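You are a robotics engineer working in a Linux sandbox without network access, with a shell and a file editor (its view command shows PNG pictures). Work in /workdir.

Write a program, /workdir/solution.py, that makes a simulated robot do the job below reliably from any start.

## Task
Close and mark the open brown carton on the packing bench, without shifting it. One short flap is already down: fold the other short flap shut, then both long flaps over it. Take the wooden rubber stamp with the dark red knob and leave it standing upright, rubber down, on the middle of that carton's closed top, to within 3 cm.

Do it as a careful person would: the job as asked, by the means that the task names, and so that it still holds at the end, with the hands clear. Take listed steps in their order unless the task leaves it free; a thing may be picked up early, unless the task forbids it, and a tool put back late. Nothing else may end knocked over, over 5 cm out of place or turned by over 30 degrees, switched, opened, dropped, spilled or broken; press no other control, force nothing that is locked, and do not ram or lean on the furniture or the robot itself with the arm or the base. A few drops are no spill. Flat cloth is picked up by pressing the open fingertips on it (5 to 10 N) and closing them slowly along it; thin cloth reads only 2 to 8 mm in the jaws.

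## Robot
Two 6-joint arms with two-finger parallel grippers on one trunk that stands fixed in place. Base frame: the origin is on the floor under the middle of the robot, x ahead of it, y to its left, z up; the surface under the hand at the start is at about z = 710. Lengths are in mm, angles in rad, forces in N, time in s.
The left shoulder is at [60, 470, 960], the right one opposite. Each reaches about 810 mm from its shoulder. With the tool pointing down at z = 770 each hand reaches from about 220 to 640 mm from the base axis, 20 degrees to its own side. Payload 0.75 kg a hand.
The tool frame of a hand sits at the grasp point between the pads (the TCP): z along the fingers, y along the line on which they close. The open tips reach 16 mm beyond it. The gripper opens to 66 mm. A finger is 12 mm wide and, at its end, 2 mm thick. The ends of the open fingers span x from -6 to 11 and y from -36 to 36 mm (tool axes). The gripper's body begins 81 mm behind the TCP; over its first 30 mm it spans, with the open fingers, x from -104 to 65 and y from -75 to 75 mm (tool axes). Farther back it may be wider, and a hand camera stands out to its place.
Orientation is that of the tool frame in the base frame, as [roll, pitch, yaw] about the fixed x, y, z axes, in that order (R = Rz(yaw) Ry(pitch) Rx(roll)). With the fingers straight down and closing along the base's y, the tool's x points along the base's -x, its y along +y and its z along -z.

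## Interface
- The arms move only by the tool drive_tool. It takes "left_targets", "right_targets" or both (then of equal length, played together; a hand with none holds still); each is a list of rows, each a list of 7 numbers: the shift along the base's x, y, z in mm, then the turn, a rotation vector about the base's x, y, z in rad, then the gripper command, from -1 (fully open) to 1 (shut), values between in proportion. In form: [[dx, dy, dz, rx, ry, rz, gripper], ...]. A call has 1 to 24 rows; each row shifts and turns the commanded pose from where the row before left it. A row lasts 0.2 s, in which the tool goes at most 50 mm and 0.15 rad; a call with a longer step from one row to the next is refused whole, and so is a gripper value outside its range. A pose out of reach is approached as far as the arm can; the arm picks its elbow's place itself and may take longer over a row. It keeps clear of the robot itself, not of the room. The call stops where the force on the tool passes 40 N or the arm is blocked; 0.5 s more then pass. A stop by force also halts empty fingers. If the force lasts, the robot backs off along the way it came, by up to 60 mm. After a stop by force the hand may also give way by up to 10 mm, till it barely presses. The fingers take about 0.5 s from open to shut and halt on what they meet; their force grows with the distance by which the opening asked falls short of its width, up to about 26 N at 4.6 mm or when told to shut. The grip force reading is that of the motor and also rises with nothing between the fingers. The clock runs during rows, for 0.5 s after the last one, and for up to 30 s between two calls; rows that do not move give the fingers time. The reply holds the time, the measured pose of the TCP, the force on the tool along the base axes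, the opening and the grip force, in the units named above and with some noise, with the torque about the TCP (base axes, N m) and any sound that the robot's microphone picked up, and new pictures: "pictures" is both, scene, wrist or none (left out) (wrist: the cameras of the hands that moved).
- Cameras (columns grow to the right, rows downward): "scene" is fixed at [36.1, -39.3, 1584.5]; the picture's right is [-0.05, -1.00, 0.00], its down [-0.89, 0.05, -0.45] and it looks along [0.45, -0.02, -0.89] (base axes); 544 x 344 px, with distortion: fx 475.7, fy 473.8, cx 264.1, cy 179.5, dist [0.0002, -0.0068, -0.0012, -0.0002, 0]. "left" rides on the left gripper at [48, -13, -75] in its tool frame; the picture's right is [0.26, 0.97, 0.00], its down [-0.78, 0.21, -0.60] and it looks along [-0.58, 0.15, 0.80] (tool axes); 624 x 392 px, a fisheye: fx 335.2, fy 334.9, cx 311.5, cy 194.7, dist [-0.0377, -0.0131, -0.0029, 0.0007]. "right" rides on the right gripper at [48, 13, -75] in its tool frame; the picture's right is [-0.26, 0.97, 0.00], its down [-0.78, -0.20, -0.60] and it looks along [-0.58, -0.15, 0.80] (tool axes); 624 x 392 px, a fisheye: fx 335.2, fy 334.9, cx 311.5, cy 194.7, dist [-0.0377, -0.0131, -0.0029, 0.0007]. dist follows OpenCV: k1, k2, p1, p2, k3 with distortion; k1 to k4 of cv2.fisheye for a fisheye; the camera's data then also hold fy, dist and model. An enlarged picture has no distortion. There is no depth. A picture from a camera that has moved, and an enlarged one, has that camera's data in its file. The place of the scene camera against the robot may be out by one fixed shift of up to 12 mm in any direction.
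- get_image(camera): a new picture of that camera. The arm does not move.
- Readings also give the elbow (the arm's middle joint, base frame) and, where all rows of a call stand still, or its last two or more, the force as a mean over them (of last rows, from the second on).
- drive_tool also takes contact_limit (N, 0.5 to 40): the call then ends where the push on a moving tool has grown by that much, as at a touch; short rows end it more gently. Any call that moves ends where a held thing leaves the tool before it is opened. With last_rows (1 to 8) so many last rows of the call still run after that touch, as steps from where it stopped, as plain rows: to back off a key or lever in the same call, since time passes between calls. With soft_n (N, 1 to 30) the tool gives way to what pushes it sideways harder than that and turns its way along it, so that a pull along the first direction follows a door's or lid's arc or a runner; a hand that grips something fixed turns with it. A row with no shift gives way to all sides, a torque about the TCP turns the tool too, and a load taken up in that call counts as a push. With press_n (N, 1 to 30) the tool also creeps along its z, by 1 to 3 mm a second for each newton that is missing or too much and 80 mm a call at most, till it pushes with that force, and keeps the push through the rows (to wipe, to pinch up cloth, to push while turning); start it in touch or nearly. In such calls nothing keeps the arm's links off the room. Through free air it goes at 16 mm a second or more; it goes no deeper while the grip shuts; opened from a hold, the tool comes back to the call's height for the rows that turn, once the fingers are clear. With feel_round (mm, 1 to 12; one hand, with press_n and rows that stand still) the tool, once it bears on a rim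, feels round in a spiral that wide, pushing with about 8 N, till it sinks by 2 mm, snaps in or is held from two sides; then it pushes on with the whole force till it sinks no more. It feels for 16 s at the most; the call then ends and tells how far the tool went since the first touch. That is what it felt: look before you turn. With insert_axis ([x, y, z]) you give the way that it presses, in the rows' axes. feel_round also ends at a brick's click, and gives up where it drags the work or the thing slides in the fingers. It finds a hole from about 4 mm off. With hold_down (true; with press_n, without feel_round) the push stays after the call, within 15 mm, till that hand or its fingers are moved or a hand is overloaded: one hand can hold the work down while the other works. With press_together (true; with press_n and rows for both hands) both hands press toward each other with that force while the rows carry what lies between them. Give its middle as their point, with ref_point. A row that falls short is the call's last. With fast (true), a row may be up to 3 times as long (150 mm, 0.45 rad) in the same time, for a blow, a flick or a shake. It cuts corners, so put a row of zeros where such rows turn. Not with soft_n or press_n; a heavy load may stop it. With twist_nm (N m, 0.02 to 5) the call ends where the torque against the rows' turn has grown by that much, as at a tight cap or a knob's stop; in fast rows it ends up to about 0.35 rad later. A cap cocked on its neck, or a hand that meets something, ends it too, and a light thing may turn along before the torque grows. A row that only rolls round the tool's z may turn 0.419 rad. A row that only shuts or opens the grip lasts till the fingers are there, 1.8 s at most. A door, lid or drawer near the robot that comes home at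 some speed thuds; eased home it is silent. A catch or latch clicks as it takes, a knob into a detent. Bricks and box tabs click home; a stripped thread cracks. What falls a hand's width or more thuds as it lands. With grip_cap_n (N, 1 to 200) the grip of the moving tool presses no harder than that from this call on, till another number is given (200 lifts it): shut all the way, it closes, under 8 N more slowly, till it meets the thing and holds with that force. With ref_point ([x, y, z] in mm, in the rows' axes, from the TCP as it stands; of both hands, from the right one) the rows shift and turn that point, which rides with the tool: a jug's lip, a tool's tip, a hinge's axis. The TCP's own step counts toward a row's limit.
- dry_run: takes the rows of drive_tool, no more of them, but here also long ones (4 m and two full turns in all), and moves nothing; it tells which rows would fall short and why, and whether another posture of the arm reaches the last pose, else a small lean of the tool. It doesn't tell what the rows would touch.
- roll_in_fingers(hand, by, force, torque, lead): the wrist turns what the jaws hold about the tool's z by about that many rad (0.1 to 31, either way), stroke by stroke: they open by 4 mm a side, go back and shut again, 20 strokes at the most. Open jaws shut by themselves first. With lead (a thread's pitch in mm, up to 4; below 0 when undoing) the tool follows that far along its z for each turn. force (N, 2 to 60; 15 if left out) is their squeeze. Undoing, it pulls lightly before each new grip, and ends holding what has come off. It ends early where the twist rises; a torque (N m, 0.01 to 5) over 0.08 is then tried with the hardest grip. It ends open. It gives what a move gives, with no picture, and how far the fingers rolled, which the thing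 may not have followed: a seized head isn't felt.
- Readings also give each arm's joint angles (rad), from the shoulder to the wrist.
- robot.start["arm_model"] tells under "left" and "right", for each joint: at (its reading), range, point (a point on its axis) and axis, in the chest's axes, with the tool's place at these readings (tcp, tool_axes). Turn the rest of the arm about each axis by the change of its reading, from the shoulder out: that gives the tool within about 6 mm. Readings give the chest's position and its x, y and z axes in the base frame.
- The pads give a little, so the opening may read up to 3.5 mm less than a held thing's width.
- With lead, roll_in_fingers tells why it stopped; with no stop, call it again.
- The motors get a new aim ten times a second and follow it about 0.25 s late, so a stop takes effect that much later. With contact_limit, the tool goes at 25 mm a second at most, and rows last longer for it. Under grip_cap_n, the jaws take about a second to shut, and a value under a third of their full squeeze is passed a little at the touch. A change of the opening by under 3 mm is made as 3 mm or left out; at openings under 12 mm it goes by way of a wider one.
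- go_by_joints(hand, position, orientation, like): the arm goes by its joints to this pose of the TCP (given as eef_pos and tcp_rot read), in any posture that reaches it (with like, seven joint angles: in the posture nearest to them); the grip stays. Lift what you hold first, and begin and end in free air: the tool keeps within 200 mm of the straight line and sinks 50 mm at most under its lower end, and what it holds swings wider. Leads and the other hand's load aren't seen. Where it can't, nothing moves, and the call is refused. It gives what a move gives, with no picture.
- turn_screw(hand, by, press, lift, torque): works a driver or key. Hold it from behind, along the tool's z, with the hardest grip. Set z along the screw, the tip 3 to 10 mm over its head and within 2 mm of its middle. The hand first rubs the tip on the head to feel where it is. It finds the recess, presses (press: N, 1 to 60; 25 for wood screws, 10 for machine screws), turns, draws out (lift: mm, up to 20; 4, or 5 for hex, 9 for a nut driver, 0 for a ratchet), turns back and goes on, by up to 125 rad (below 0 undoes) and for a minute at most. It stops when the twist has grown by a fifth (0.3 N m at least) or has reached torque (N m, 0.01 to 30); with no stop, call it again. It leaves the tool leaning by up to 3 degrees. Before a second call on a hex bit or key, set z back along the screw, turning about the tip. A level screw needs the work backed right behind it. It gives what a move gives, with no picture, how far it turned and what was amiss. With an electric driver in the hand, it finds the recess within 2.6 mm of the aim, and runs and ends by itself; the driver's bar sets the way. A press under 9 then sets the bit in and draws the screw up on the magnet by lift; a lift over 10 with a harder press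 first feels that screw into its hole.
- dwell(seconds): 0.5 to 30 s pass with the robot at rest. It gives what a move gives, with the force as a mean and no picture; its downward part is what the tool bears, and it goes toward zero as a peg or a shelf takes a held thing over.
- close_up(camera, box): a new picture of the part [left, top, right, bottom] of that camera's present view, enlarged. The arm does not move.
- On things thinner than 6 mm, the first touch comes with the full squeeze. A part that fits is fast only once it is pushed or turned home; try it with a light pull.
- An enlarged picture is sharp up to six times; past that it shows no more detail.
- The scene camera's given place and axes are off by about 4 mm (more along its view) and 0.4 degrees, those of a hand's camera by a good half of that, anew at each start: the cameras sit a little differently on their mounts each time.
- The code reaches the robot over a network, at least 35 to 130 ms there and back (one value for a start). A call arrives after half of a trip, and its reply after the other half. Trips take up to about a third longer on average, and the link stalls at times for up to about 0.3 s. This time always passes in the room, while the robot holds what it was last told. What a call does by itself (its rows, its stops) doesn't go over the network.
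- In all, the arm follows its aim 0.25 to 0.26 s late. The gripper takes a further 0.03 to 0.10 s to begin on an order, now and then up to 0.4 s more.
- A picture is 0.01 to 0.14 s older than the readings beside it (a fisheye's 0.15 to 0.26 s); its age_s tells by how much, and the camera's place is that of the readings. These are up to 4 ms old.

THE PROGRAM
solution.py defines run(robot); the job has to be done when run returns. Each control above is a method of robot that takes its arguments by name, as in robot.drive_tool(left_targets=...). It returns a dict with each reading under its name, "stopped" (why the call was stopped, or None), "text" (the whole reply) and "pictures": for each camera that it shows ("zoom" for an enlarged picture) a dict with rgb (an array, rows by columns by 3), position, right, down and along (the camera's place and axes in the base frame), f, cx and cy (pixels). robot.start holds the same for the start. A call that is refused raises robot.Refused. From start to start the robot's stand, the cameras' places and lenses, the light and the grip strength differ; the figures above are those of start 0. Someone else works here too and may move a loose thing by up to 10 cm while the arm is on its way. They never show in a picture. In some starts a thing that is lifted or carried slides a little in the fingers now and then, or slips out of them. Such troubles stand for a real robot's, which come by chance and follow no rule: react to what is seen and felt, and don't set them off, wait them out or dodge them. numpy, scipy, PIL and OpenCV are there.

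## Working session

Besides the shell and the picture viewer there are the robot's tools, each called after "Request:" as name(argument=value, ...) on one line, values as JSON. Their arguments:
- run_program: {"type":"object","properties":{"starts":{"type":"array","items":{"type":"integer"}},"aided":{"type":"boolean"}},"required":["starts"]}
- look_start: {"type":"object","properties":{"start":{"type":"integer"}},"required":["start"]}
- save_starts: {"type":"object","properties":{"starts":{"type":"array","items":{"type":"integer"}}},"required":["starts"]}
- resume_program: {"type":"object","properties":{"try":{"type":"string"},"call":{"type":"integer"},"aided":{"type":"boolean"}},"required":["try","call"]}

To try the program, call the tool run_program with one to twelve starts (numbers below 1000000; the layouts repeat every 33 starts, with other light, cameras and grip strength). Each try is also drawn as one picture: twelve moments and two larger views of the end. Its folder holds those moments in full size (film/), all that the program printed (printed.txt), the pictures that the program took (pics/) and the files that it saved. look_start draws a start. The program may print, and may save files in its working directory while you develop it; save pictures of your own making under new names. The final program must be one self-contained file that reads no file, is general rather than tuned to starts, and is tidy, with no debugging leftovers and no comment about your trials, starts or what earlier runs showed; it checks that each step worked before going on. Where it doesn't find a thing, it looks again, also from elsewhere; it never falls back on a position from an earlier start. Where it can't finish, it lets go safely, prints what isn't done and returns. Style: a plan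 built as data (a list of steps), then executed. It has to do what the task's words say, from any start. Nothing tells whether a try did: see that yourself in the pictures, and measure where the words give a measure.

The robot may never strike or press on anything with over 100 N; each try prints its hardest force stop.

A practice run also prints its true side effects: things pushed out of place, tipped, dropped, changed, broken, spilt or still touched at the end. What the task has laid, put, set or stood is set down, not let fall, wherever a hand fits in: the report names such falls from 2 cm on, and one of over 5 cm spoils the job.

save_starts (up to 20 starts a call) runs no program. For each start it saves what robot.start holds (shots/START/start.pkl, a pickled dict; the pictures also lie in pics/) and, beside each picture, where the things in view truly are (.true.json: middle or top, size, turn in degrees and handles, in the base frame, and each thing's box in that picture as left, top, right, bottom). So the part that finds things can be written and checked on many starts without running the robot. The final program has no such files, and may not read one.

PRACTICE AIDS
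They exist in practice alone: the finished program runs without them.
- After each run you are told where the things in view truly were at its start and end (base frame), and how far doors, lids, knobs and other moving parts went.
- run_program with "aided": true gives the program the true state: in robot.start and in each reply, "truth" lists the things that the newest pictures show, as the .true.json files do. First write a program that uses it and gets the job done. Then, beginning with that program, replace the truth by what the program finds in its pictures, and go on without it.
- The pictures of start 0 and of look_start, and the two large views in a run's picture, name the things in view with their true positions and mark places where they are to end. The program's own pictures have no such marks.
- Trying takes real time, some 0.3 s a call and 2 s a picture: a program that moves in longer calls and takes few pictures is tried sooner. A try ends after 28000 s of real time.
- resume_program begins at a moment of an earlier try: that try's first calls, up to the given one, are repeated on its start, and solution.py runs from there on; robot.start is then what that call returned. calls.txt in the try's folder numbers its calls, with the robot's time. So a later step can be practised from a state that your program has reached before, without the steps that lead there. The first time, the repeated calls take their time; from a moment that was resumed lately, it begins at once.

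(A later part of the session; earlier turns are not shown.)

View /workdir/runs/008_start1/film.png

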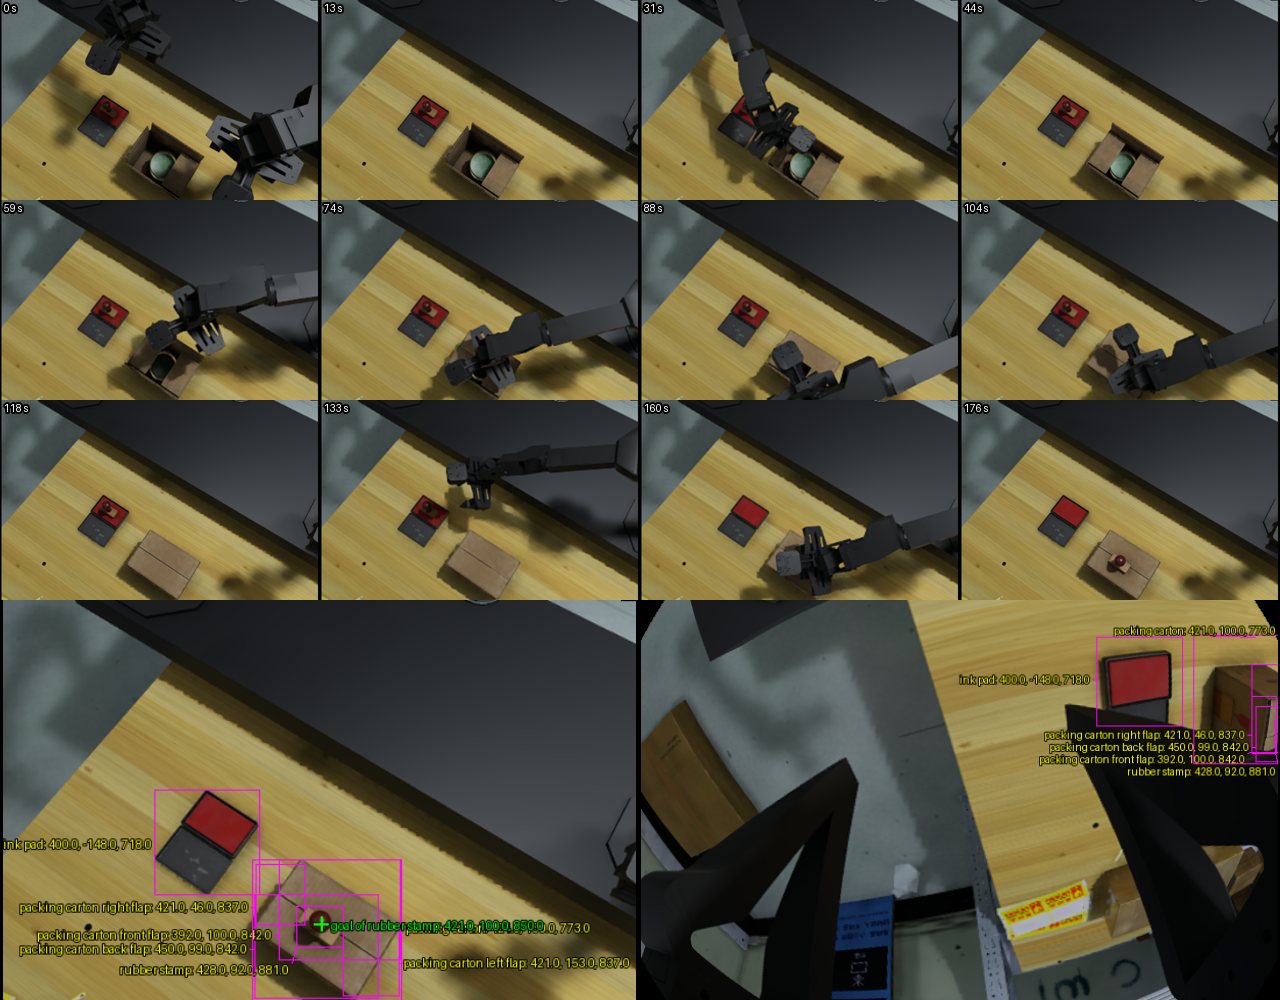

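```bash
cd /workdir && grep -v flap_misfit runs/008_start1/rep.txt | cut -c1-175
```

```text
#1 l 6 t2 [ 250.6 375.9 1033.9] F [ 8.5 -5.5 5.6] op 66.0 j [ 0. 86. 26.]  b4 f6 l-90 r5 C[420.0, 100.0]/-90 S[364.0, -148.0, 761.0]/-90/0
#2 r 10 t4 [ 251.2 -396.9 1034.7] F [10.8 4.9 3.3] op 66.0 j [ 1. 87. 20.]  b4 f6 l-90 r5 C[420.0, 100.0]/-90 S[364.0, -148.0, 761.0]/-90/0
fit_carton -> Fit([411.9 105.3 713.5] yaw -0 tilt 0 s0.75 m0.74 sh0.97)
fit_carton -> Fit([412.4 105.1 716.4] yaw 180 tilt 0 s0.55 m0.51 sh0.97)
fit_carton -> Fit([412. 105.2 713.9] yaw -0 tilt 0 s0.75 m0.74 sh0.97)
sight_carton  scene -> Fit([412. 105.2 713.9] yaw -0 tilt 0 s0.75 m0.74 sh0.97)
#5 l 10 t9 [289.5 205.3 987.7] F [-6.6 9.4 -2.7] op 66.0 j [-1. 53. 4.]  b4 f6 l-90 r5 C[420.0, 100.0]/-90 S[364.0, -148.0, 761.0]/-90/0
fit_carton -> Fit([419.3 92.6 705.1] yaw -0 tilt 0 s0.60 m0.65 sh0.90)
sight_carton  left -> Fit([419.3 92.6 705.1] yaw -0 tilt 0 s0.60 m0.65 sh0.90)
read_flaps   -> {'short a': 5.0, 'short b': -90.0, 'long a': 5.0, 'long b': 5.0}
survey  None -> None
choose_push  short a -> right R(yaw 91 tilt 20 lean 60)
#8 l 8 t13 [ 250.9 379.8 1030.9] F [ 6.9 -3.1 -2.4] op 66.0 j [ 0. 86. 25.]  b4 f6 l-90 r5 C[420.0, 100.0]/-90 S[364.0, -148.0, 761.0]/-90/0
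fit_carton -> Fit([412.1 105.3 714.2] yaw -0 tilt 0 s0.76 m0.76 sh0.97)
sight_carton  scene -> Fit([412.1 105.3 714.2] yaw -0 tilt 0 s0.76 m0.76 sh0.97)
#11 r 14 t17 [311.2 -21.1 987.3] F [ -7.8 -14.5 -3.6] op 66.0 j [ 0. 61. 2.]  b4 f6 l-90 r5 C[420.0, 100.0]/-90 S[364.0, -148.0, 761.0]/-90/0
fit_carton -> Fit([425.1 94.5 706.7] yaw -1 tilt 0 s0.72 m0.81 sh0.90)
sight_carton  right -> Fit([425.1 94.5 706.7] yaw -1 tilt 0 s0.72 m0.81 sh0.90)
read_flaps   -> {'short a': 5.0, 'short b': -90.0, 'long a': 5.0, 'long b': 5.0}
survey  right -> None
#14 r 7 t20 [416.2 -27.2 962.5] F [-14.7 -16.7 -5.1] op 66.0 j [ 5. 65. -42.]  b4 f6 l-90 r5 C[420.0, 100.0]/-90 S[364.0, -148.0, 761.0]/-90/0
fit_carton -> Fit([421.4 97.5 706.6] yaw -1 tilt 0 s0.68 m0.71 sh0.77)
confirm_carton  right -> None
#16 r 4 t22 [417. -27.3 962.8] F [-12.2 -14.2 -4.2] op 0.0 j [ 5. 65. -42.]  b4 f6 l-90 r5 C[420.0, 100.0]/-90 S[364.0, -148.0, 761.0]/-90/0
#17 r 3 t23 [418.2 -27.6 924.1] F [1.5 3.2 6.3] op 0.0 j [ 5. 58. -43.]  b4 f6 l-90 r5 C[420.0, 100.0]/-90 S[364.0, -148.0, 761.0]/-90/0
#18 r 5 t25 [419.2 -28.7 889.8] F [2. 3.2 5.9] op 0.0 j [ 6. 53. -44.]  b4 f6 l-90 r5 C[420.0, 100.0]/-90 S[364.0, -148.0, 761.0]/-90/0
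#19 r 3 t26 [421.4 -17.8 884.4] F [-13.3 -16.9 -0.6] op 0.0 j [ 6. 54. -43.]  b4 f6 l-90 r5 C[420.0, 100.0]/-90 S[364.0, -148.0, 761.0]/-90/0
#20 r 3 t27 [420.1 -1.6 889.4] F [-15. -18.8 -0.7] op 0.0 j [ 5. 57. -41.]  b4 f6 l-90 r5 C[420.0, 100.0]/-90 S[364.0, -148.0, 761.0]/-90/0
#21 r 2 t28 [420.1 7.5 892.9] F [-14.1 -18.9 -1.8] op 0.0 j [ 5. 59. -40.]  b4 f6 l-90 r-1 C[420.0, 100.0]/-90 S[364.0, -148.0, 761.0]/-90/0
#22 r 2 t29 [421.2 16.9 893.1] F [-14.9 -20.8 -1.1] op 0.0 j [ 5. 60. -40.]  b4 f6 l-90 r-13 C[420.0, 100.0]/-90 S[364.0, -148.0, 761.0]/-90/0
#23 r 2 t30 [420.3 26. 889. ] F [-16. -21.9 -2.6] op 0.0 j [ 4. 61. -39.]  b4 f6 l-90 r-26 C[420.0, 100.0]/-90 S[364.0, -148.0, 761.0]/-90/0
#24 r 2 t31 [421.5 33.1 884.1] F [-15.9 -22. -1.7] op 0.0 j [ 4. 62. -38.]  b4 f6 l-90 r-37 C[420.0, 100.0]/-90 S[364.0, -148.0, 761.0]/-90/0
#25 r 2 t32 [421.7 38.3 878.6] F [-16.6 -24. -1.2] op 0.0 j [ 4. 62. -38.]  b4 f6 l-90 r-47 C[420.0, 100.0]/-90 S[364.0, -148.0, 761.0]/-90/0
#26 r 2 t33 [420.6 43.4 870.2] F [-15.2 -22.6 -0.3] op 0.0 j [ 4. 62. -37.]  b4 f6 l-90 r-61 C[420.0, 100.0]/-90 S[364.0, -148.0, 761.0]/-90/0
#27 r 2 t34 [419.7 46.9 863.2] F [-15. -22.6 0.4] op 0.0 j [ 4. 62. -37.]  b4 f6 l-90 r-72 C[420.0, 100.0]/-90 S[364.0, -148.0, 761.0]/-90/0
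#28 r 1 t35 [421. 48.4 862.7] F [-3.4 -5.8 4.3] op 0.0 j [ 4. 62. -37.]  b4 f6 l-90 r-74 C[420.0, 100.0]/-90 S[364.0, -148.0, 761.0]/-90/0
#29 r 1 t36 [421. 48.6 859.5] F [-5.7 -8.3 3.4] op 0.0 j [ 4. 61. -37.]  b4 f6 l-90 r-80 C[420.0, 100.0]/-90 S[364.0, -148.0, 761.0]/-90/0
#30 r 1 t36 [421.7 49.4 857.2] F [-2.7 -4.9 4.7] op 0.0 j [ 4. 61. -37.]  b4 f6 l-90 r-85 C[420.0, 100.0]/-90 S[364.0, -148.0, 761.0]/-90/0
#31 r 1 t37 [422.2 50.1 855.7] F [2.6 3.6 6.3] op 0.0 j [ 4. 61. -37.]  b4 f6 l-90 r-88 C[420.0, 100.0]/-90 S[364.0, -148.0, 761.0]/-90/0
#32 r 1 t38 [422.2 50. 853.8] F [12.4 15.2 11. ] op 0.0 j [ 4. 60. -37.]  b4 f6 l-90 r-90 C[420.0, 100.0]/-90 S[364.0, -148.0, 761.0]/-90/0 heard: thud
#33 r 1 t39 [422.5 50.4 853.8] F [10.7 13.3 13.9] op 0.0 j [ 4. 60. -37.]  b4 f6 l-90 r-90 C[420.0, 100.0]/-90 S[364.0, -148.0, 761.0]/-90/0
lower_to_touch right 853.2792911570841 -> True
#34 r 6 t40 [422.1 50.7 950.3] F [-11.6 -15.3 -6.6] op 0.0 j [ 3. 82. -36.]  b4 f6 l-90 r-90 C[420.0, 100.0]/-90 S[364.0, -148.0, 761.0]/-90/0
#35 r 15 t44 [ 251.8 -397.4 1040.5] F [11.3 4.8 4.5] op 66.0 j [ 1. 88. 20.]  b4 f6 l-90 r-90 C[420.0, 100.0]/-90 S[364.0, -148.0, 761.0]/-90/0
fit_carton -> Fit([412.2 105.4 714.3] yaw -0 tilt 0 s0.81 m0.78 sh0.97)
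sight_carton  scene -> Fit([412.2 105.4 714.3] yaw -0 tilt 0 s0.81 m0.78 sh0.97)
#38 r 14 t48 [309.4 -18.1 986.4] F [ -8.5 -14.8 -3.2] op 66.0 j [ 0. 61. 2.]  b4 f6 l-90 r-90 C[420.0, 100.0]/-90 S[364.0, -148.0, 761.0]/-90/0
fit_carton -> Fit([423.9 94.8 706.3] yaw -1 tilt 0 s0.75 m0.81 sh0.89)
sight_carton  right -> Fit([423.9 94.8 706.3] yaw -1 tilt 0 s0.75 m0.81 sh0.89)
read_flaps   -> {'short a': -90.0, 'short b': -90.0, 'long a': 5.0, 'long b': 5.0}
survey  right -> None
choose_push  long a -> left R(yaw -31 tilt 0 lean 0)
#41 r 12 t52 [ 253.1 -397.9 1036.8] F [9.6 5. 2.5] op 66.0 j [ 1. 87. 19.]  b4 f6 l-90 r-90 C[420.0, 100.0]/-90 S[364.0, -148.0, 761.0]/-90/0
fit_carton -> Fit([412.1 105.3 712.9] yaw -0 tilt 0 s0.81 m0.77 sh0.97)
sight_carton  scene -> Fit([412.1 105.3 712.9] yaw -0 tilt 0 s0.81 m0.77 sh0.97)
#44 l 10 t56 [289.8 206.7 988.2] F [-6.9 8.4 -2.1] op 66.0 j [-1. 53. 4.]  b4 f6 l-90 r-90 C[420.0, 100.0]/-90 S[364.0, -148.0, 761.0]/-90/0
fit_carton -> Fit([418.5 91.6 704.8] yaw -1 tilt 0 s0.63 m0.65 sh0.91)
sight_carton  left -> Fit([418.5 91.6 704.8] yaw -1 tilt 0 s0.63 m0.65 sh0.91)
read_flaps   -> {'short a': -90.0, 'short b': -90.0, 'long a': 5.0, 'long b': 5.0}
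survey  left -> None
#47 l 6 t59 [327.2 118.1 961.4] F [-9.7 14.2 -4.7] op 66.0 j [ 0. 77. 22.]  b4 f6 l-90 r-90 C[420.0, 100.0]/-90 S[364.0, -148.0, 761.0]/-90/0
fit_carton -> Fit([418.5 91.1 704.3] yaw -1 tilt 0 s0.65 m0.63 sh0.78)
confirm_carton  left -> None
#49 l 4 t61 [326.3 117.3 961.2] F [-7.5 11. -1.2] op 0.0 j [ 0. 77. 22.]  b4 f6 l-90 r-90 C[420.0, 100.0]/-90 S[364.0, -148.0, 761.0]/-90/0
#50 l 3 t62 [327.3 114.2 926.2] F [ 2.6 -1.7 6.2] op 0.0 j [ 0. 71. 22.]  b4 f6 l-90 r-90 C[420.0, 100.0]/-90 S[364.0, -148.0, 761.0]/-90/0
#51 l 5 t64 [326.8 114.2 895.8] F [ 3.7 -2.5 5.8] op 0.0 j [ 0. 65. 22.]  b4 f6 l-90 r-90 C[420.0, 100.0]/-90 S[364.0, -148.0, 761.0]/-90/0
#52 l 2 t65 [336.7 114.3 889.4] F [-11.1 12.7 -1.3] op 0.0 j [ 0. 66. 21.]  b4 f6 l-90 r-90 C[420.0, 100.0]/-90 S[364.0, -148.0, 761.0]/-90/0
#53 l 3 t66 [351.5 113.1 894.1] F [-12.6 12.9 -0.9] op 0.0 j [ 0. 68. 19.]  b4 f-4 l-90 r-90 C[420.0, 100.0]/-90 S[364.0, -148.0, 761.0]/-90/0
#54 l 2 t67 [361.3 112.9 898. ] F [-12. 13.5 -1.4] op 0.0 j [ 0. 69. 19.]  b4 f-11 l-90 r-90 C[420.0, 100.0]/-90 S[364.0, -148.0, 761.0]/-90/0
#55 l 2 t68 [372.1 112.7 894. ] F [-13.1 14.1 -1.3] op 0.0 j [ 0. 69. 17.]  b4 f-23 l-90 r-90 C[420.0, 100.0]/-90 S[364.0, -148.0, 761.0]/-90/0
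#56 l 2 t69 [379.5 112.5 892.8] F [-13.5 13.6 -1.8] op 0.0 j [ 0. 70. 17.]  b4 f-33 l-90 r-90 C[420.0, 100.0]/-90 S[364.0, -148.0, 761.0]/-90/0
#57 l 2 t70 [386.1 110.8 888.5] F [-12.9 14.3 -1.6] op 0.0 j [ 0. 70. 16.]  b4 f-45 l-90 r-90 C[420.0, 100.0]/-90 S[364.0, -148.0, 761.0]/-90/0
#58 l 2 t71 [390.8 112.6 882.9] F [-12.8 12.7 0.5] op 0.0 j [ 0. 70. 16.]  b4 f-55 l-90 r-90 C[420.0, 100.0]/-90 S[364.0, -148.0, 761.0]/-90/0
#59 l 2 t72 [398.9 112.5 874.6] F [-13.3 12.8 0.4] op 0.0 j [ 0. 70. 15.]  b4 f-71 l-90 r-90 C[420.0, 100.0]/-90 S[364.0, -148.0, 761.0]/-90/0
#60 l 2 t73 [402.3 111.9 867.3] F [-9.7 8.2 1.8] op 0.0 j [ 0. 69. 15.]  b4 f-81 l-90 r-90 C[420.0, 100.0]/-90 S[364.0, -148.0, 761.0]/-90/0
#61 l 1 t74 [403.9 111.6 865. ] F [-4.5 3.5 3.8] op 0.0 j [ 0. 68. 15.]  b4 f-84 l-90 r-90 C[420.0, 100.0]/-90 S[364.0, -148.0, 761.0]/-90/0
#62 l 1 t74 [405.1 110.6 864. ] F [ 2. -3.5 5.4] op 0.0 j [ 0. 68. 15.]  b4 f-86 l-90 r-90 C[420.0, 100.0]/-90 S[364.0, -148.0, 761.0]/-90/0
#63 l 1 t75 [405.3 110.6 861.5] F [ 1.8 -3.4 5.3] op 0.0 j [ 0. 67. 15.]  b4 f-89 l-90 r-90 C[420.0, 100.0]/-90 S[364.0, -148.0, 761.0]/-90/0
#64 l 1 t76 [405.6 110.6 860.6] F [ 2.8 -1.7 10.3] op 0.0 j [ 0. 67. 15.]  b4 f-90 l-90 r-90 C[420.0, 100.0]/-90 S[364.0, -148.0, 761.0]/-90/0
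lower_to_touch left 857.3069476170685 -> True
#65 l 6 t78 [403.5 113.2 938.4] F [-1. -0.2 -8.2] op 0.0 j [ 0. 83. 15.]  b4 f-90 l-90 r-90 C[420.0, 100.0]/-90 S[364.0, -148.0, 761.0]/-90/0
#66 l 10 t80 [ 250.4 378.8 1034.8] F [ 9.5 -6.1 4. ] op 66.0 j [ 0. 86. 25.]  b4 f-90 l-90 r-90 C[420.0, 100.0]/-90 S[364.0, -148.0, 761.0]/-90/0
fit_carton -> Fit([411.8 105.2 716.8] yaw 0 tilt 0 s0.80 m0.75 sh0.97)
sight_carton  scene -> Fit([411.8 105.2 716.8] yaw 0 tilt 0 s0.80 m0.75 sh0.97)
#69 l 10 t83 [287.4 203.7 987.5] F [-6.9 9.3 -2.5] op 66.0 j [-1. 53. 5.]  b4 f-90 l-90 r-90 C[420.0, 100.0]/-90 S[364.0, -148.0, 761.0]/-90/0
fit_carton -> Fit([418.2 91.4 705.3] yaw -1 tilt 0 s0.63 m0.69 sh0.95)
sight_carton  left -> Fit([418.2 91.4 705.3] yaw -1 tilt 0 s0.63 m0.69 sh0.95)
read_flaps   -> {'short a': -90.0, 'short b': -90.0, 'long a': -90.0, 'long b': 5.0}
survey  left -> None
choose_push  long b -> left R(yaw -122 tilt 20 lean -75)
#72 l 13 t88 [504.3 116. 958.1] F [-21.2 12.8 -5.3] op 66.0 j [ 14. 72. -90.]  b4 f-90 l-90 r-90 C[420.0, 100.0]/-90 S[364.0, -148.0, 761.0]/-90/0
fit_carton -> Fit([414.8 96.4 705.8] yaw -1 tilt 0 s0.65 m0.67 sh0.49)
confirm_carton  left -> None
#74 l 4 t90 [505.2 116.3 957.7] F [-5. 2.9 1.5] op 0.0 j [ 14. 72. -90.]  b4 f-90 l-90 r-90 C[420.0, 100.0]/-90 S[364.0, -148.0, 761.0]/-90/0
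#75 l 3 t91 [507. 116.2 923.7] F [ 3.8 -2.1 5.2] op 0.0 j [ 15. 66. -91.]  b4 f-90 l-90 r-90 C[420.0, 100.0]/-90 S[364.0, -148.0, 761.0]/-90/0
#76 l 5 t93 [508.2 114.9 895.2] F [ 4.1 -4.1 6.9] op 0.0 j [ 15. 62. -93.]  b4 f-90 l-90 r-90 C[420.0, 100.0]/-90 S[364.0, -148.0, 761.0]/-90/0
#77 l 2 t94 [495.8 120.4 872.9] F [ 19.4 -12.9 -2.6] op 0.0 j [ 15. 60. -93.]  b-8 f-90 l-90 r-90 C[420.0, 100.0]/-90 S[364.0, -148.0, 761.0]/-90/0
#78 l 4 t95 [485.1 114.7 890.4] F [13.8 -9.4 -5.3] op 0.0 j [ 15. 61. -91.]  b-9 f-90 l-90 r-90 C[420.0, 100.0]/-90 S[364.0, -148.0, 761.0]/-90/0
#79 l 2 t96 [473.8 115.6 898.3] F [ 20.2 -14.5 -0.6] op 0.0 j [ 15. 61. -91.]  b-14 f-90 l-90 r-90 C[420.0, 100.0]/-90 S[364.0, -148.0, 761.0]/-90/0
#80 l 2 t97 [465.4 116.3 896. ] F [ 18.2 -12.2 -1.1] op 0.0 j [ 15. 59. -90.]  b-24 f-90 l-90 r-90 C[420.0, 100.0]/-90 S[364.0, -148.0, 761.0]/-90/0
#81 l 2 t98 [456.1 116.5 894.3] F [ 18.3 -12. -2.9] op 0.0 j [ 15. 58. -90.]  b-34 f-90 l-90 r-90 C[420.0, 100.0]/-90 S[364.0, -148.0, 761.0]/-90/0
#82 l 2 t99 [448.8 116.5 888.6] F [ 18. -11.7 -3.2] op 0.0 j [ 15. 56. -90.]  b-47 f-90 l-90 r-90 C[420.0, 100.0]/-90 S[364.0, -148.0, 761.0]/-90/0
#83 l 2 t100 [442.3 117.5 880.5] F [ 18.1 -12.1 -2.2] op 0.0 j [ 15. 54. -90.]  b-61 f-90 l-90 r-90 C[420.0, 100.0]/-90 S[364.0, -148.0, 761.0]/-90/0
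#84 l 2 t101 [438.1 116.8 875. ] F [ 17.1 -12.3 -3.6] op 0.0 j [ 15. 53. -90.]  b-71 f-90 l-90 r-90 C[420.0, 100.0]/-90 S[364.0, -148.0, 761.0]/-90/0
#85 l 2 t102 [434.3 116.3 868.5] F [ 14.9 -11.7 -2.2] op 0.0 j [ 16. 51. -90.]  b-82 f-90 l-90 r-90 C[420.0, 100.0]/-90 S[364.0, -148.0, 761.0]/-90/0
#86 l 1 t103 [434.2 115.1 868.2] F [11.9 -7.6 -1. ] op 0.0 j [ 16. 51. -90.]  b-82 f-90 l-90 r-90 C[420.0, 100.0]/-90 S[364.0, -148.0, 761.0]/-90/0
#87 l 1 t104 [434.3 114.8 867.4] F [10.6 -7.5 0.1] op 0.0 j [ 16. 50. -90.]  b-83 f-90 l-90 r-90 C[420.0, 100.0]/-90 S[364.0, -148.0, 761.0]/-90/0
#88 l 1 t104 [433.7 115.4 865.4] F [11.5 -7.7 0.4] op 0.0 j [ 16. 50. -91.]  b-86 f-90 l-90 r-90 C[420.0, 100.0]/-90 S[364.0, -148.0, 761.0]/-90/0
#89 l 1 t105 [434.4 114.6 865.8] F [ 8.1 -6.5 2.2] op 0.0 j [ 16. 49. -91.]  b-86 f-90 l-90 r-90 C[420.0, 100.0]/-90 S[364.0, -148.0, 761.0]/-90/0
#90 l 1 t106 [434.8 114.1 865.8] F [ 6.7 -6.1 3.1] op 0.0 j [ 16. 49. -91.]  b-86 f-90 l-90 r-90 C[420.0, 100.0]/-90 S[364.0, -148.0, 761.0]/-90/0
#91 l 1 t107 [434.7 114.2 864.2] F [ 6.6 -4.3 2.9] op 0.0 j [ 16. 48. -91.]  b-88 f-90 l-90 r-90 C[420.0, 100.0]/-90 S[364.0, -148.0, 761.0]/-90/0
#92 l 1 t108 [434.3 113.7 863.5] F [ 5.2 -3.1 5.7] op 0.0 j [ 17. 48. -91.]  b-89 f-90 l-90 r-90 C[420.0, 100.0]/-90 S[364.0, -148.0, 761.0]/-90/0
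#93 l 1 t108 [435.4 113.1 863.2] F [ 2.8 -2.4 6.4] op 0.0 j [ 17. 48. -91.]  b-90 f-90 l-90 r-90 C[420.0, 100.0]/-90 S[364.0, -148.0, 761.0]/-90/0
#94 l 1 t109 [435.7 112.7 862.7] F [ 3. -2. 9.7] op 0.0 j [ 17. 47. -92.]  b-90 f-90 l-90 r-90 C[420.0, 100.0]/-90 S[364.0, -148.0, 761.0]/-90/0
#95 l 1 t110 [435.8 112.4 862.5] F [-0.7 0.9 10.6] op 0.0 j [ 17. 47. -92.]  b-90 f-90 l-90 r-90 C[420.0, 100.0]/-90 S[364.0, -148.0, 761.0]/-90/0
#96 l 1 t111 [436.3 111.9 862.3] F [-3.8 4.1 13.8] op 0.0 j [ 17. 47. -92.]  b-90 f-90 l-90 r-90 C[421.0, 100.0]/-90 S[364.0, -148.0, 761.0]/-90/0
#97 l 1 t112 [436.9 111.2 862.1] F [ 4.5 -1.5 18.8] op 0.0 j [ 17. 47. -92.]  b-90 f-90 l-90 r-90 C[421.0, 99.0]/-90 S[364.0, -148.0, 761.0]/-90/0
lower_to_touch left 856.8435352639424 -> True
#98 l 6 t113 [433. 115. 940.7] F [-1.2 0.6 -9.2] op 0.0 j [ 14. 63. -87.]  b-90 f-90 l-90 r-90 C[421.0, 100.0]/-90 S[364.0, -148.0, 761.0]/-90/0
#99 l 18 t118 [ 250.5 377.3 1034.8] F [10.3 -6.4 3.7] op 66.0 j [ 0. 86. 25.]  b-90 f-90 l-90 r-90 C[421.0, 100.0]/-90 S[364.0, -148.0, 761.0]/-90/0
fit_carton -> Fit([412.8 104.9 719.1] yaw 0 tilt 0 s0.78 m0.77 sh0.94)
sight_carton  scene -> Fit([412.8 104.9 719.1] yaw 0 tilt 0 s0.78 m0.77 sh0.94)
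#102 l 10 t121 [288.5 203.3 990. ] F [-7. 9.3 -2.4] op 66.0 j [-1. 53. 5.]  b-90 f-90 l-90 r-90 C[421.0, 100.0]/-90 S[364.0, -148.0, 761.0]/-90/0
fit_carton -> Fit([426.1 89. 708.2] yaw -1 tilt 0 s0.68 m0.81 sh0.94)
sight_carton  left -> Fit([426.1 89. 708.2] yaw -1 tilt 0 s0.68 m0.81 sh0.94)
read_flaps   -> {'short a': -90.0, 'short b': -90.0, 'long a': -90.0, 'long b': -90.0}
stamp_miss   -> None
survey  left -> None
#105 l 8 t124 [ 249.2 376.8 1034. ] F [ 7.1 -4.4 -0.3] op 66.0 j [ 0. 86. 25.]  b-90 f-90 l-90 r-90 C[421.0, 100.0]/-90 S[364.0, -148.0, 761.0]/-90/0
fit_stamp -> Fit([ 354.4 -146.1 781.3] yaw 0 tilt 1 s1.04 m0.74 sh1.00)
fit_stamp -> Fit([ 354.4 -146.1 781.4] yaw -180 tilt 1 s1.04 m0.74 sh1.00)
fit_stamp -> Fit([ 354.4 -146.1 781.3] yaw 0 tilt 1 s1.04 m0.74 sh1.00)
fit_stamp -> Fit([ 354.4 -146.1 781.3] yaw 0 tilt 1 s1.04 m0.74 sh1.00)
sight_stamp  scene -> Fit([ 354.4 -146.1 781.3] yaw 0 tilt 1 s1.04 m0.74 sh1.00)
choose_grasp  Pose([ 354.4 -146.1 781.3] z[ -1. -2. 100.]) dict_values([<<run_path>.Arm object at 0x7f30cf6257f0>, <<run_path>.Arm object at 0x7f30e0df0690>]) -> left R(yaw -5
fit_carton -> Fit([412.8 105. 719. ] yaw 0 tilt 0 s0.78 m0.78 sh0.94)
sight_carton  scene -> Fit([412.8 105. 719. ] yaw 0 tilt 0 s0.78 m0.78 sh0.94)
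#110 l 10 t128 [287.4 203.6 988.8] F [-6.7 9.5 -1.6] op 66.0 j [-1. 53. 5.]  b-90 f-90 l-90 r-90 C[421.0, 100.0]/-90 S[364.0, -148.0, 761.0]/-90/0
fit_carton -> Fit([426.2 89.1 708.1] yaw -1 tilt 0 s0.68 m0.81 sh0.94)
sight_carton  left -> Fit([426.2 89.1 708.1] yaw -1 tilt 0 s0.68 m0.81 sh0.94)
read_flaps   -> {'short a': -90.0, 'short b': -90.0, 'long a': -90.0, 'long b': -90.0}
stamp_miss   -> None
survey  left -> None
#113 l 18 t133 [286.2 -67. 851.2] F [ 1.1 -4.4 6.9] op 66.0 j [-28. 26. 43.]  b-90 f-90 l-90 r-90 C[421.0, 100.0]/-90 S[364.0, -148.0, 761.0]/-90/0
fit_stamp -> Fit([ 362.6 -164.5 784.6] yaw -1 tilt 2 s0.83 m0.46 sh1.00)
fit_stamp -> Fit([ 361.3 -164.7 786.1] yaw -2 tilt 1 s0.83 m0.46 sh1.00)
#115 l 9 t136 [ 343. -142.6 813. ] F [-10.5 23.9 3.3] op 66.0 j [-17. 37. 28.]  b-90 f-90 l-90 r-90 C[421.0, 100.0]/-90 S[364.0, -148.0, 761.0]/-90/0
#116 l 2 t137 [ 345.2 -145.4 820.9] F [-11.2 26.5 3.7] op 66.0 j [-16. 38. 27.]  b-90 f-90 l-90 r-90 C[421.0, 100.0]/-90 S[364.0, -148.0, 761.0]/-90/0
#117 l 1 t138 [ 345.5 -145.6 821.5] F [-11.3 25.4 2.8] op 66.0 j [-16. 39. 27.]  b-90 f-90 l-90 r-90 C[421.0, 100.0]/-90 S[364.0, -148.0, 761.0]/-90/0
fit_stamp -> Fit([ 359.6 -158.4 786.1] yaw -2 tilt 1 s1.01 m0.58 sh0.77)
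#119 l 4 t139 [ 359.7 -157.7 786.5] F [-13.2 29.4 4.8] op 66.0 j [-15. 40. 25.]  b-90 f-90 l-90 r-90 C[421.0, 100.0]/-90 S[364.0, -148.0, 761.0]/-90/0
#120 l 1 t140 [ 359.9 -158. 786.5] F [-12.4 29.6 4.4] op 66.0 j [-15. 40. 25.]  b-90 f-90 l-90 r-90 C[421.0, 100.0]/-90 S[364.0, -148.0, 761.0]/-90/0
fit_stamp -> Fit([ 361.4 -158. 786.7] yaw -5 tilt 2 s0.99 m0.53 sh0.89)
#122 l 1 t141 [ 360.7 -157.5 786.5] F [-8.5 19.3 4. ] op 66.0 j [-15. 40. 25.]  b-90 f-90 l-90 r-90 C[421.0, 100.0]/-90 S[364.0, -148.0, 761.0]/-90/0
#123 l 4 t143 [ 361.6 -157.7 787.4] F [ 1.9 -5.6 3.6] op 23.5 j [-15. 40. 25.]  b-90 f-90 l-90 r-90 C[421.0, 100.0]/-90 S[362.0, -149.0, 762.0]/-92/1
take_stamp  left R(yaw -50 tilt 36 lean -50) Pose([ 354.4 -146.1 781.3] z[ -1. -2. 100.]) -> Pose([ 361.4 -158. 786.7] z[ -1. -3. 100.])
#124 l 10 t145 [ 362.8 -156.6 923.3] F [-8.3 18.5 -5. ] op 23.5 j [-11. 62. 19.]  b-90 f-90 l-90 r-90 C[421.0, 100.0]/-90 S[363.0, -150.0, 898.0]/-92/1
#125 l 3 t146 [ 363.4 -159.3 948.9] F [-6.1 12.1 -0.3] op 23.5 j [-10. 68. 18.]  b-90 f-90 l-90 r-90 C[421.0, 100.0]/-90 S[363.0, -152.0, 924.0]/-92/2
#126 l 20 t151 [420.4 89.7 936. ] F [ 7.9 -8.3 -3.8] op 23.5 j [ 20. 34. -31.]  b-90 f-90 l-90 r-90 C[421.0, 100.0]/-90 S[419.0, 96.0, 913.0]/-102/2
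fit_stamp -> Fit([414.5 91.1 934.3] yaw -14 tilt 5 s0.93 m0.56 sh0.75)
fit_stamp -> Fit([414.5 90.9 934.1] yaw -13 tilt 8 s0.94 m0.56 sh0.75)
fit_stamp -> Fit([414.4 91.1 934.7] yaw -14 tilt 3 s0.94 m0.56 sh0.74)
stamp_in_hand  left Pose([ 0.3 -0.3 0.7] z[-59. -3. -81.]) -> Pose([ 4.3 -4.5 -0.7] z[-50. -8. -86.])
righted  left R(yaw -60 tilt 36 lean -60) Pose([ 4.3 -4.5 -0.7] z[-50. -8. -86.]) [426.2 89.1 938.1] -> R(yaw -47 tilt 30 lean -58)
#128 l 2 t153 [421.7 93.5 948.3] F [-9.3 9.8 -4. ] op 23.5 j [ 12. 41. -12.]  b-90 f-90 l-90 r-90 C[421.0, 100.0]/-90 S[417.0, 99.0, 926.0]/-92/6
#129 l 2 t154 [429.2 87.5 953.1] F [-13. 10.6 -3.4] op 23.5 j [ 12. 42. -12.]  b-90 f-90 l-90 r-90 C[421.0, 100.0]/-90 S[425.0, 93.0, 930.0]/-92/6
#130 l 1 t155 [432.5 88.6 949. ] F [-8.7 7.9 1.4] op 23.5 j [ 12. 42. -13.]  b-90 f-90 l-90 r-90 C[421.0, 100.0]/-90 S[428.0, 95.0, 926.0]/-92/6
#131 l 6 t156 [434.3 87.4 917.3] F [ 1.5 -2.1 6.4] op 23.5 j [ 14. 36. -16.]  b-90 f-90 l-90 r-90 C[421.0, 100.0]/-90 S[430.0, 93.0, 895.0]/-92/6
#132 l 1 t157 [434.4 87.5 915.1] F [ 1.9 -2.3 6.8] op 23.5 j [ 14. 36. -16.]  b-90 f-90 l-90 r-90 C[421.0, 100.0]/-90 S[430.0, 94.0, 893.0]/-92/6
#133 l 1 t158 [435.2 87.1 911.9] F [ 1. -1.1 4.3] op 23.5 j [ 14. 35. -16.]  b-90 f-90 l-90 r-90 C[421.0, 100.0]/-90 S[431.0, 93.0, 889.0]/-92/6
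#134 l 1 t159 [435.6 87.1 908.8] F [ 1.7 -3.4 5.9] op 23.5 j [ 15. 35. -16.]  b-90 f-90 l-90 r-90 C[421.0, 100.0]/-90 S[431.0, 93.0, 886.0]/-92/6
#135 l 1 t160 [436.1 87. 906. ] F [ 1.5 -3.2 6.1] op 23.5 j [ 15. 34. -17.]  b-90 f-90 l-90 r-90 C[421.0, 100.0]/-90 S[431.0, 93.0, 883.0]/-92/6
#136 l 1 t160 [436.4 86.6 904.9] F [ 1.6 -2.6 8. ] op 23.5 j [ 15. 34. -17.]  b-90 f-90 l-90 r-90 C[421.0, 100.0]/-90 S[432.0, 93.0, 882.0]/-92/6
#137 l 1 t161 [436.9 85.9 904.3] F [ 6.8 -7.5 10.6] op 23.5 j [ 16. 33. -17.]  b-90 f-90 l-90 r-90 C[421.0, 100.0]/-90 S[432.0, 92.0, 882.0]/-92/6
lower_to_touch left 904.2749616872824 -> True
#138 l 4 t164 [437.2 85.7 904.5] F [ 1.9 -1.8 1.6] op 66.0 j [ 16. 33. -17.]  b-90 f-90 l-90 r-90 C[421.0, 100.0]/-90 S[428.0, 92.0, 881.0]/-91/0
#139 l 8 t166 [417.7 111.5 966.6] F [ 13. -12.4 -1.2] op 66.0 j [ 15. 42. -16.]  b-90 f-90 l-90 r-90 C[421.0, 100.0]/-90 S[428.0, 92.0, 881.0]/-91/0
set_down  left Pose([432.4 88.9 904.3] z[ 27. -43. -86.]) -> None
#140 l 10 t168 [ 251.8 377.3 1032.3] F [10.4 -4.8 4.4] op 66.0 j [ 1. 86. 25.]  b-90 f-90 l-90 r-90 C[421.0, 100.0]/-90 S[428.0, 92.0, 881.0]/-91/0
fit_carton -> Fit([413. 105.2 719.9] yaw 0 tilt 0 s0.77 m0.78 sh0.94)
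sight_carton  scene -> Fit([413. 105.2 719.9] yaw 0 tilt 0 s0.77 m0.78 sh0.94)
#143 l 10 t172 [286.2 205.2 985.8] F [-6.4 9.8 -2.4] op 66.0 j [-1. 52. 5.]  b-90 f-90 l-90 r-90 C[421.0, 100.0]/-90 S[428.0, 92.0, 881.0]/-91/0
fit_carton -> Fit([426. 88.3 708.8] yaw -1 tilt 0 s0.65 m0.79 sh0.94)
sight_carton  left -> Fit([426. 88.3 708.8] yaw -1 tilt 0 s0.65 m0.79 sh0.94)
read_flaps   -> {'short a': -90.0, 'short b': -90.0, 'long a': -90.0, 'long b': -90.0}
fit_stamp -> Fit([420.6 97.6 914.2] yaw -3 tilt 1 s0.88 m0.46 sh1.00)
fit_stamp -> Fit([420.7 97.6 914.2] yaw 177 tilt 1 s0.88 m0.46 sh1.00)
fit_stamp -> Fit([420.7 97.6 914.4] yaw -3 tilt 1 s0.88 m0.46 sh1.00)
fit_stamp -> Fit([419.3 96.9 900.6] yaw 26 tilt 10 s0.75 m0.46 sh1.00)
fit_stamp -> Fit([423.9 83.3 908. ] yaw -2 tilt 1 s0.90 m0.56 sh1.00)
fit_stamp -> Fit([421.9 81.2 908.1] yaw 177 tilt 1 s0.90 m0.56 sh1.00)
fit_stamp -> Fit([420.7 79.6 908.3] yaw 176 tilt 1 s0.90 m0.56 sh1.00)
fit_stamp -> Fit([425.5 84.4 908.7] yaw -1 tilt 1 s0.90 m0.56 sh1.00)
fit_stamp -> Fit([439.8 75.2 849.4] yaw -140 tilt 127 s0.62 m0.29 sh1.00)
fit_stamp -> Fit([441.4 64.5 853.5] yaw -129 tilt 106 s0.52 m0.23 sh1.00)
fit_stamp -> Fit([439. 66.7 864. ] yaw -36 tilt 71 s0.70 m0.38 sh1.00)
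fit_stamp -> Fit([449.4 66.3 862. ] yaw 33 tilt 117 s0.42 m0.19 sh1.00)
stamp_miss   -> [ 6.7 -8.1 0. ]
survey  left -> None
#146 l 8 t176 [ 247.2 377.8 1030.1] F [10.2 -5.4 3.8] op 66.0 j [ 0. 85. 25.]  b-90 f-90 l-90 r-90 C[421.0, 100.0]/-90 S[428.0, 92.0, 881.0]/-91/0
```

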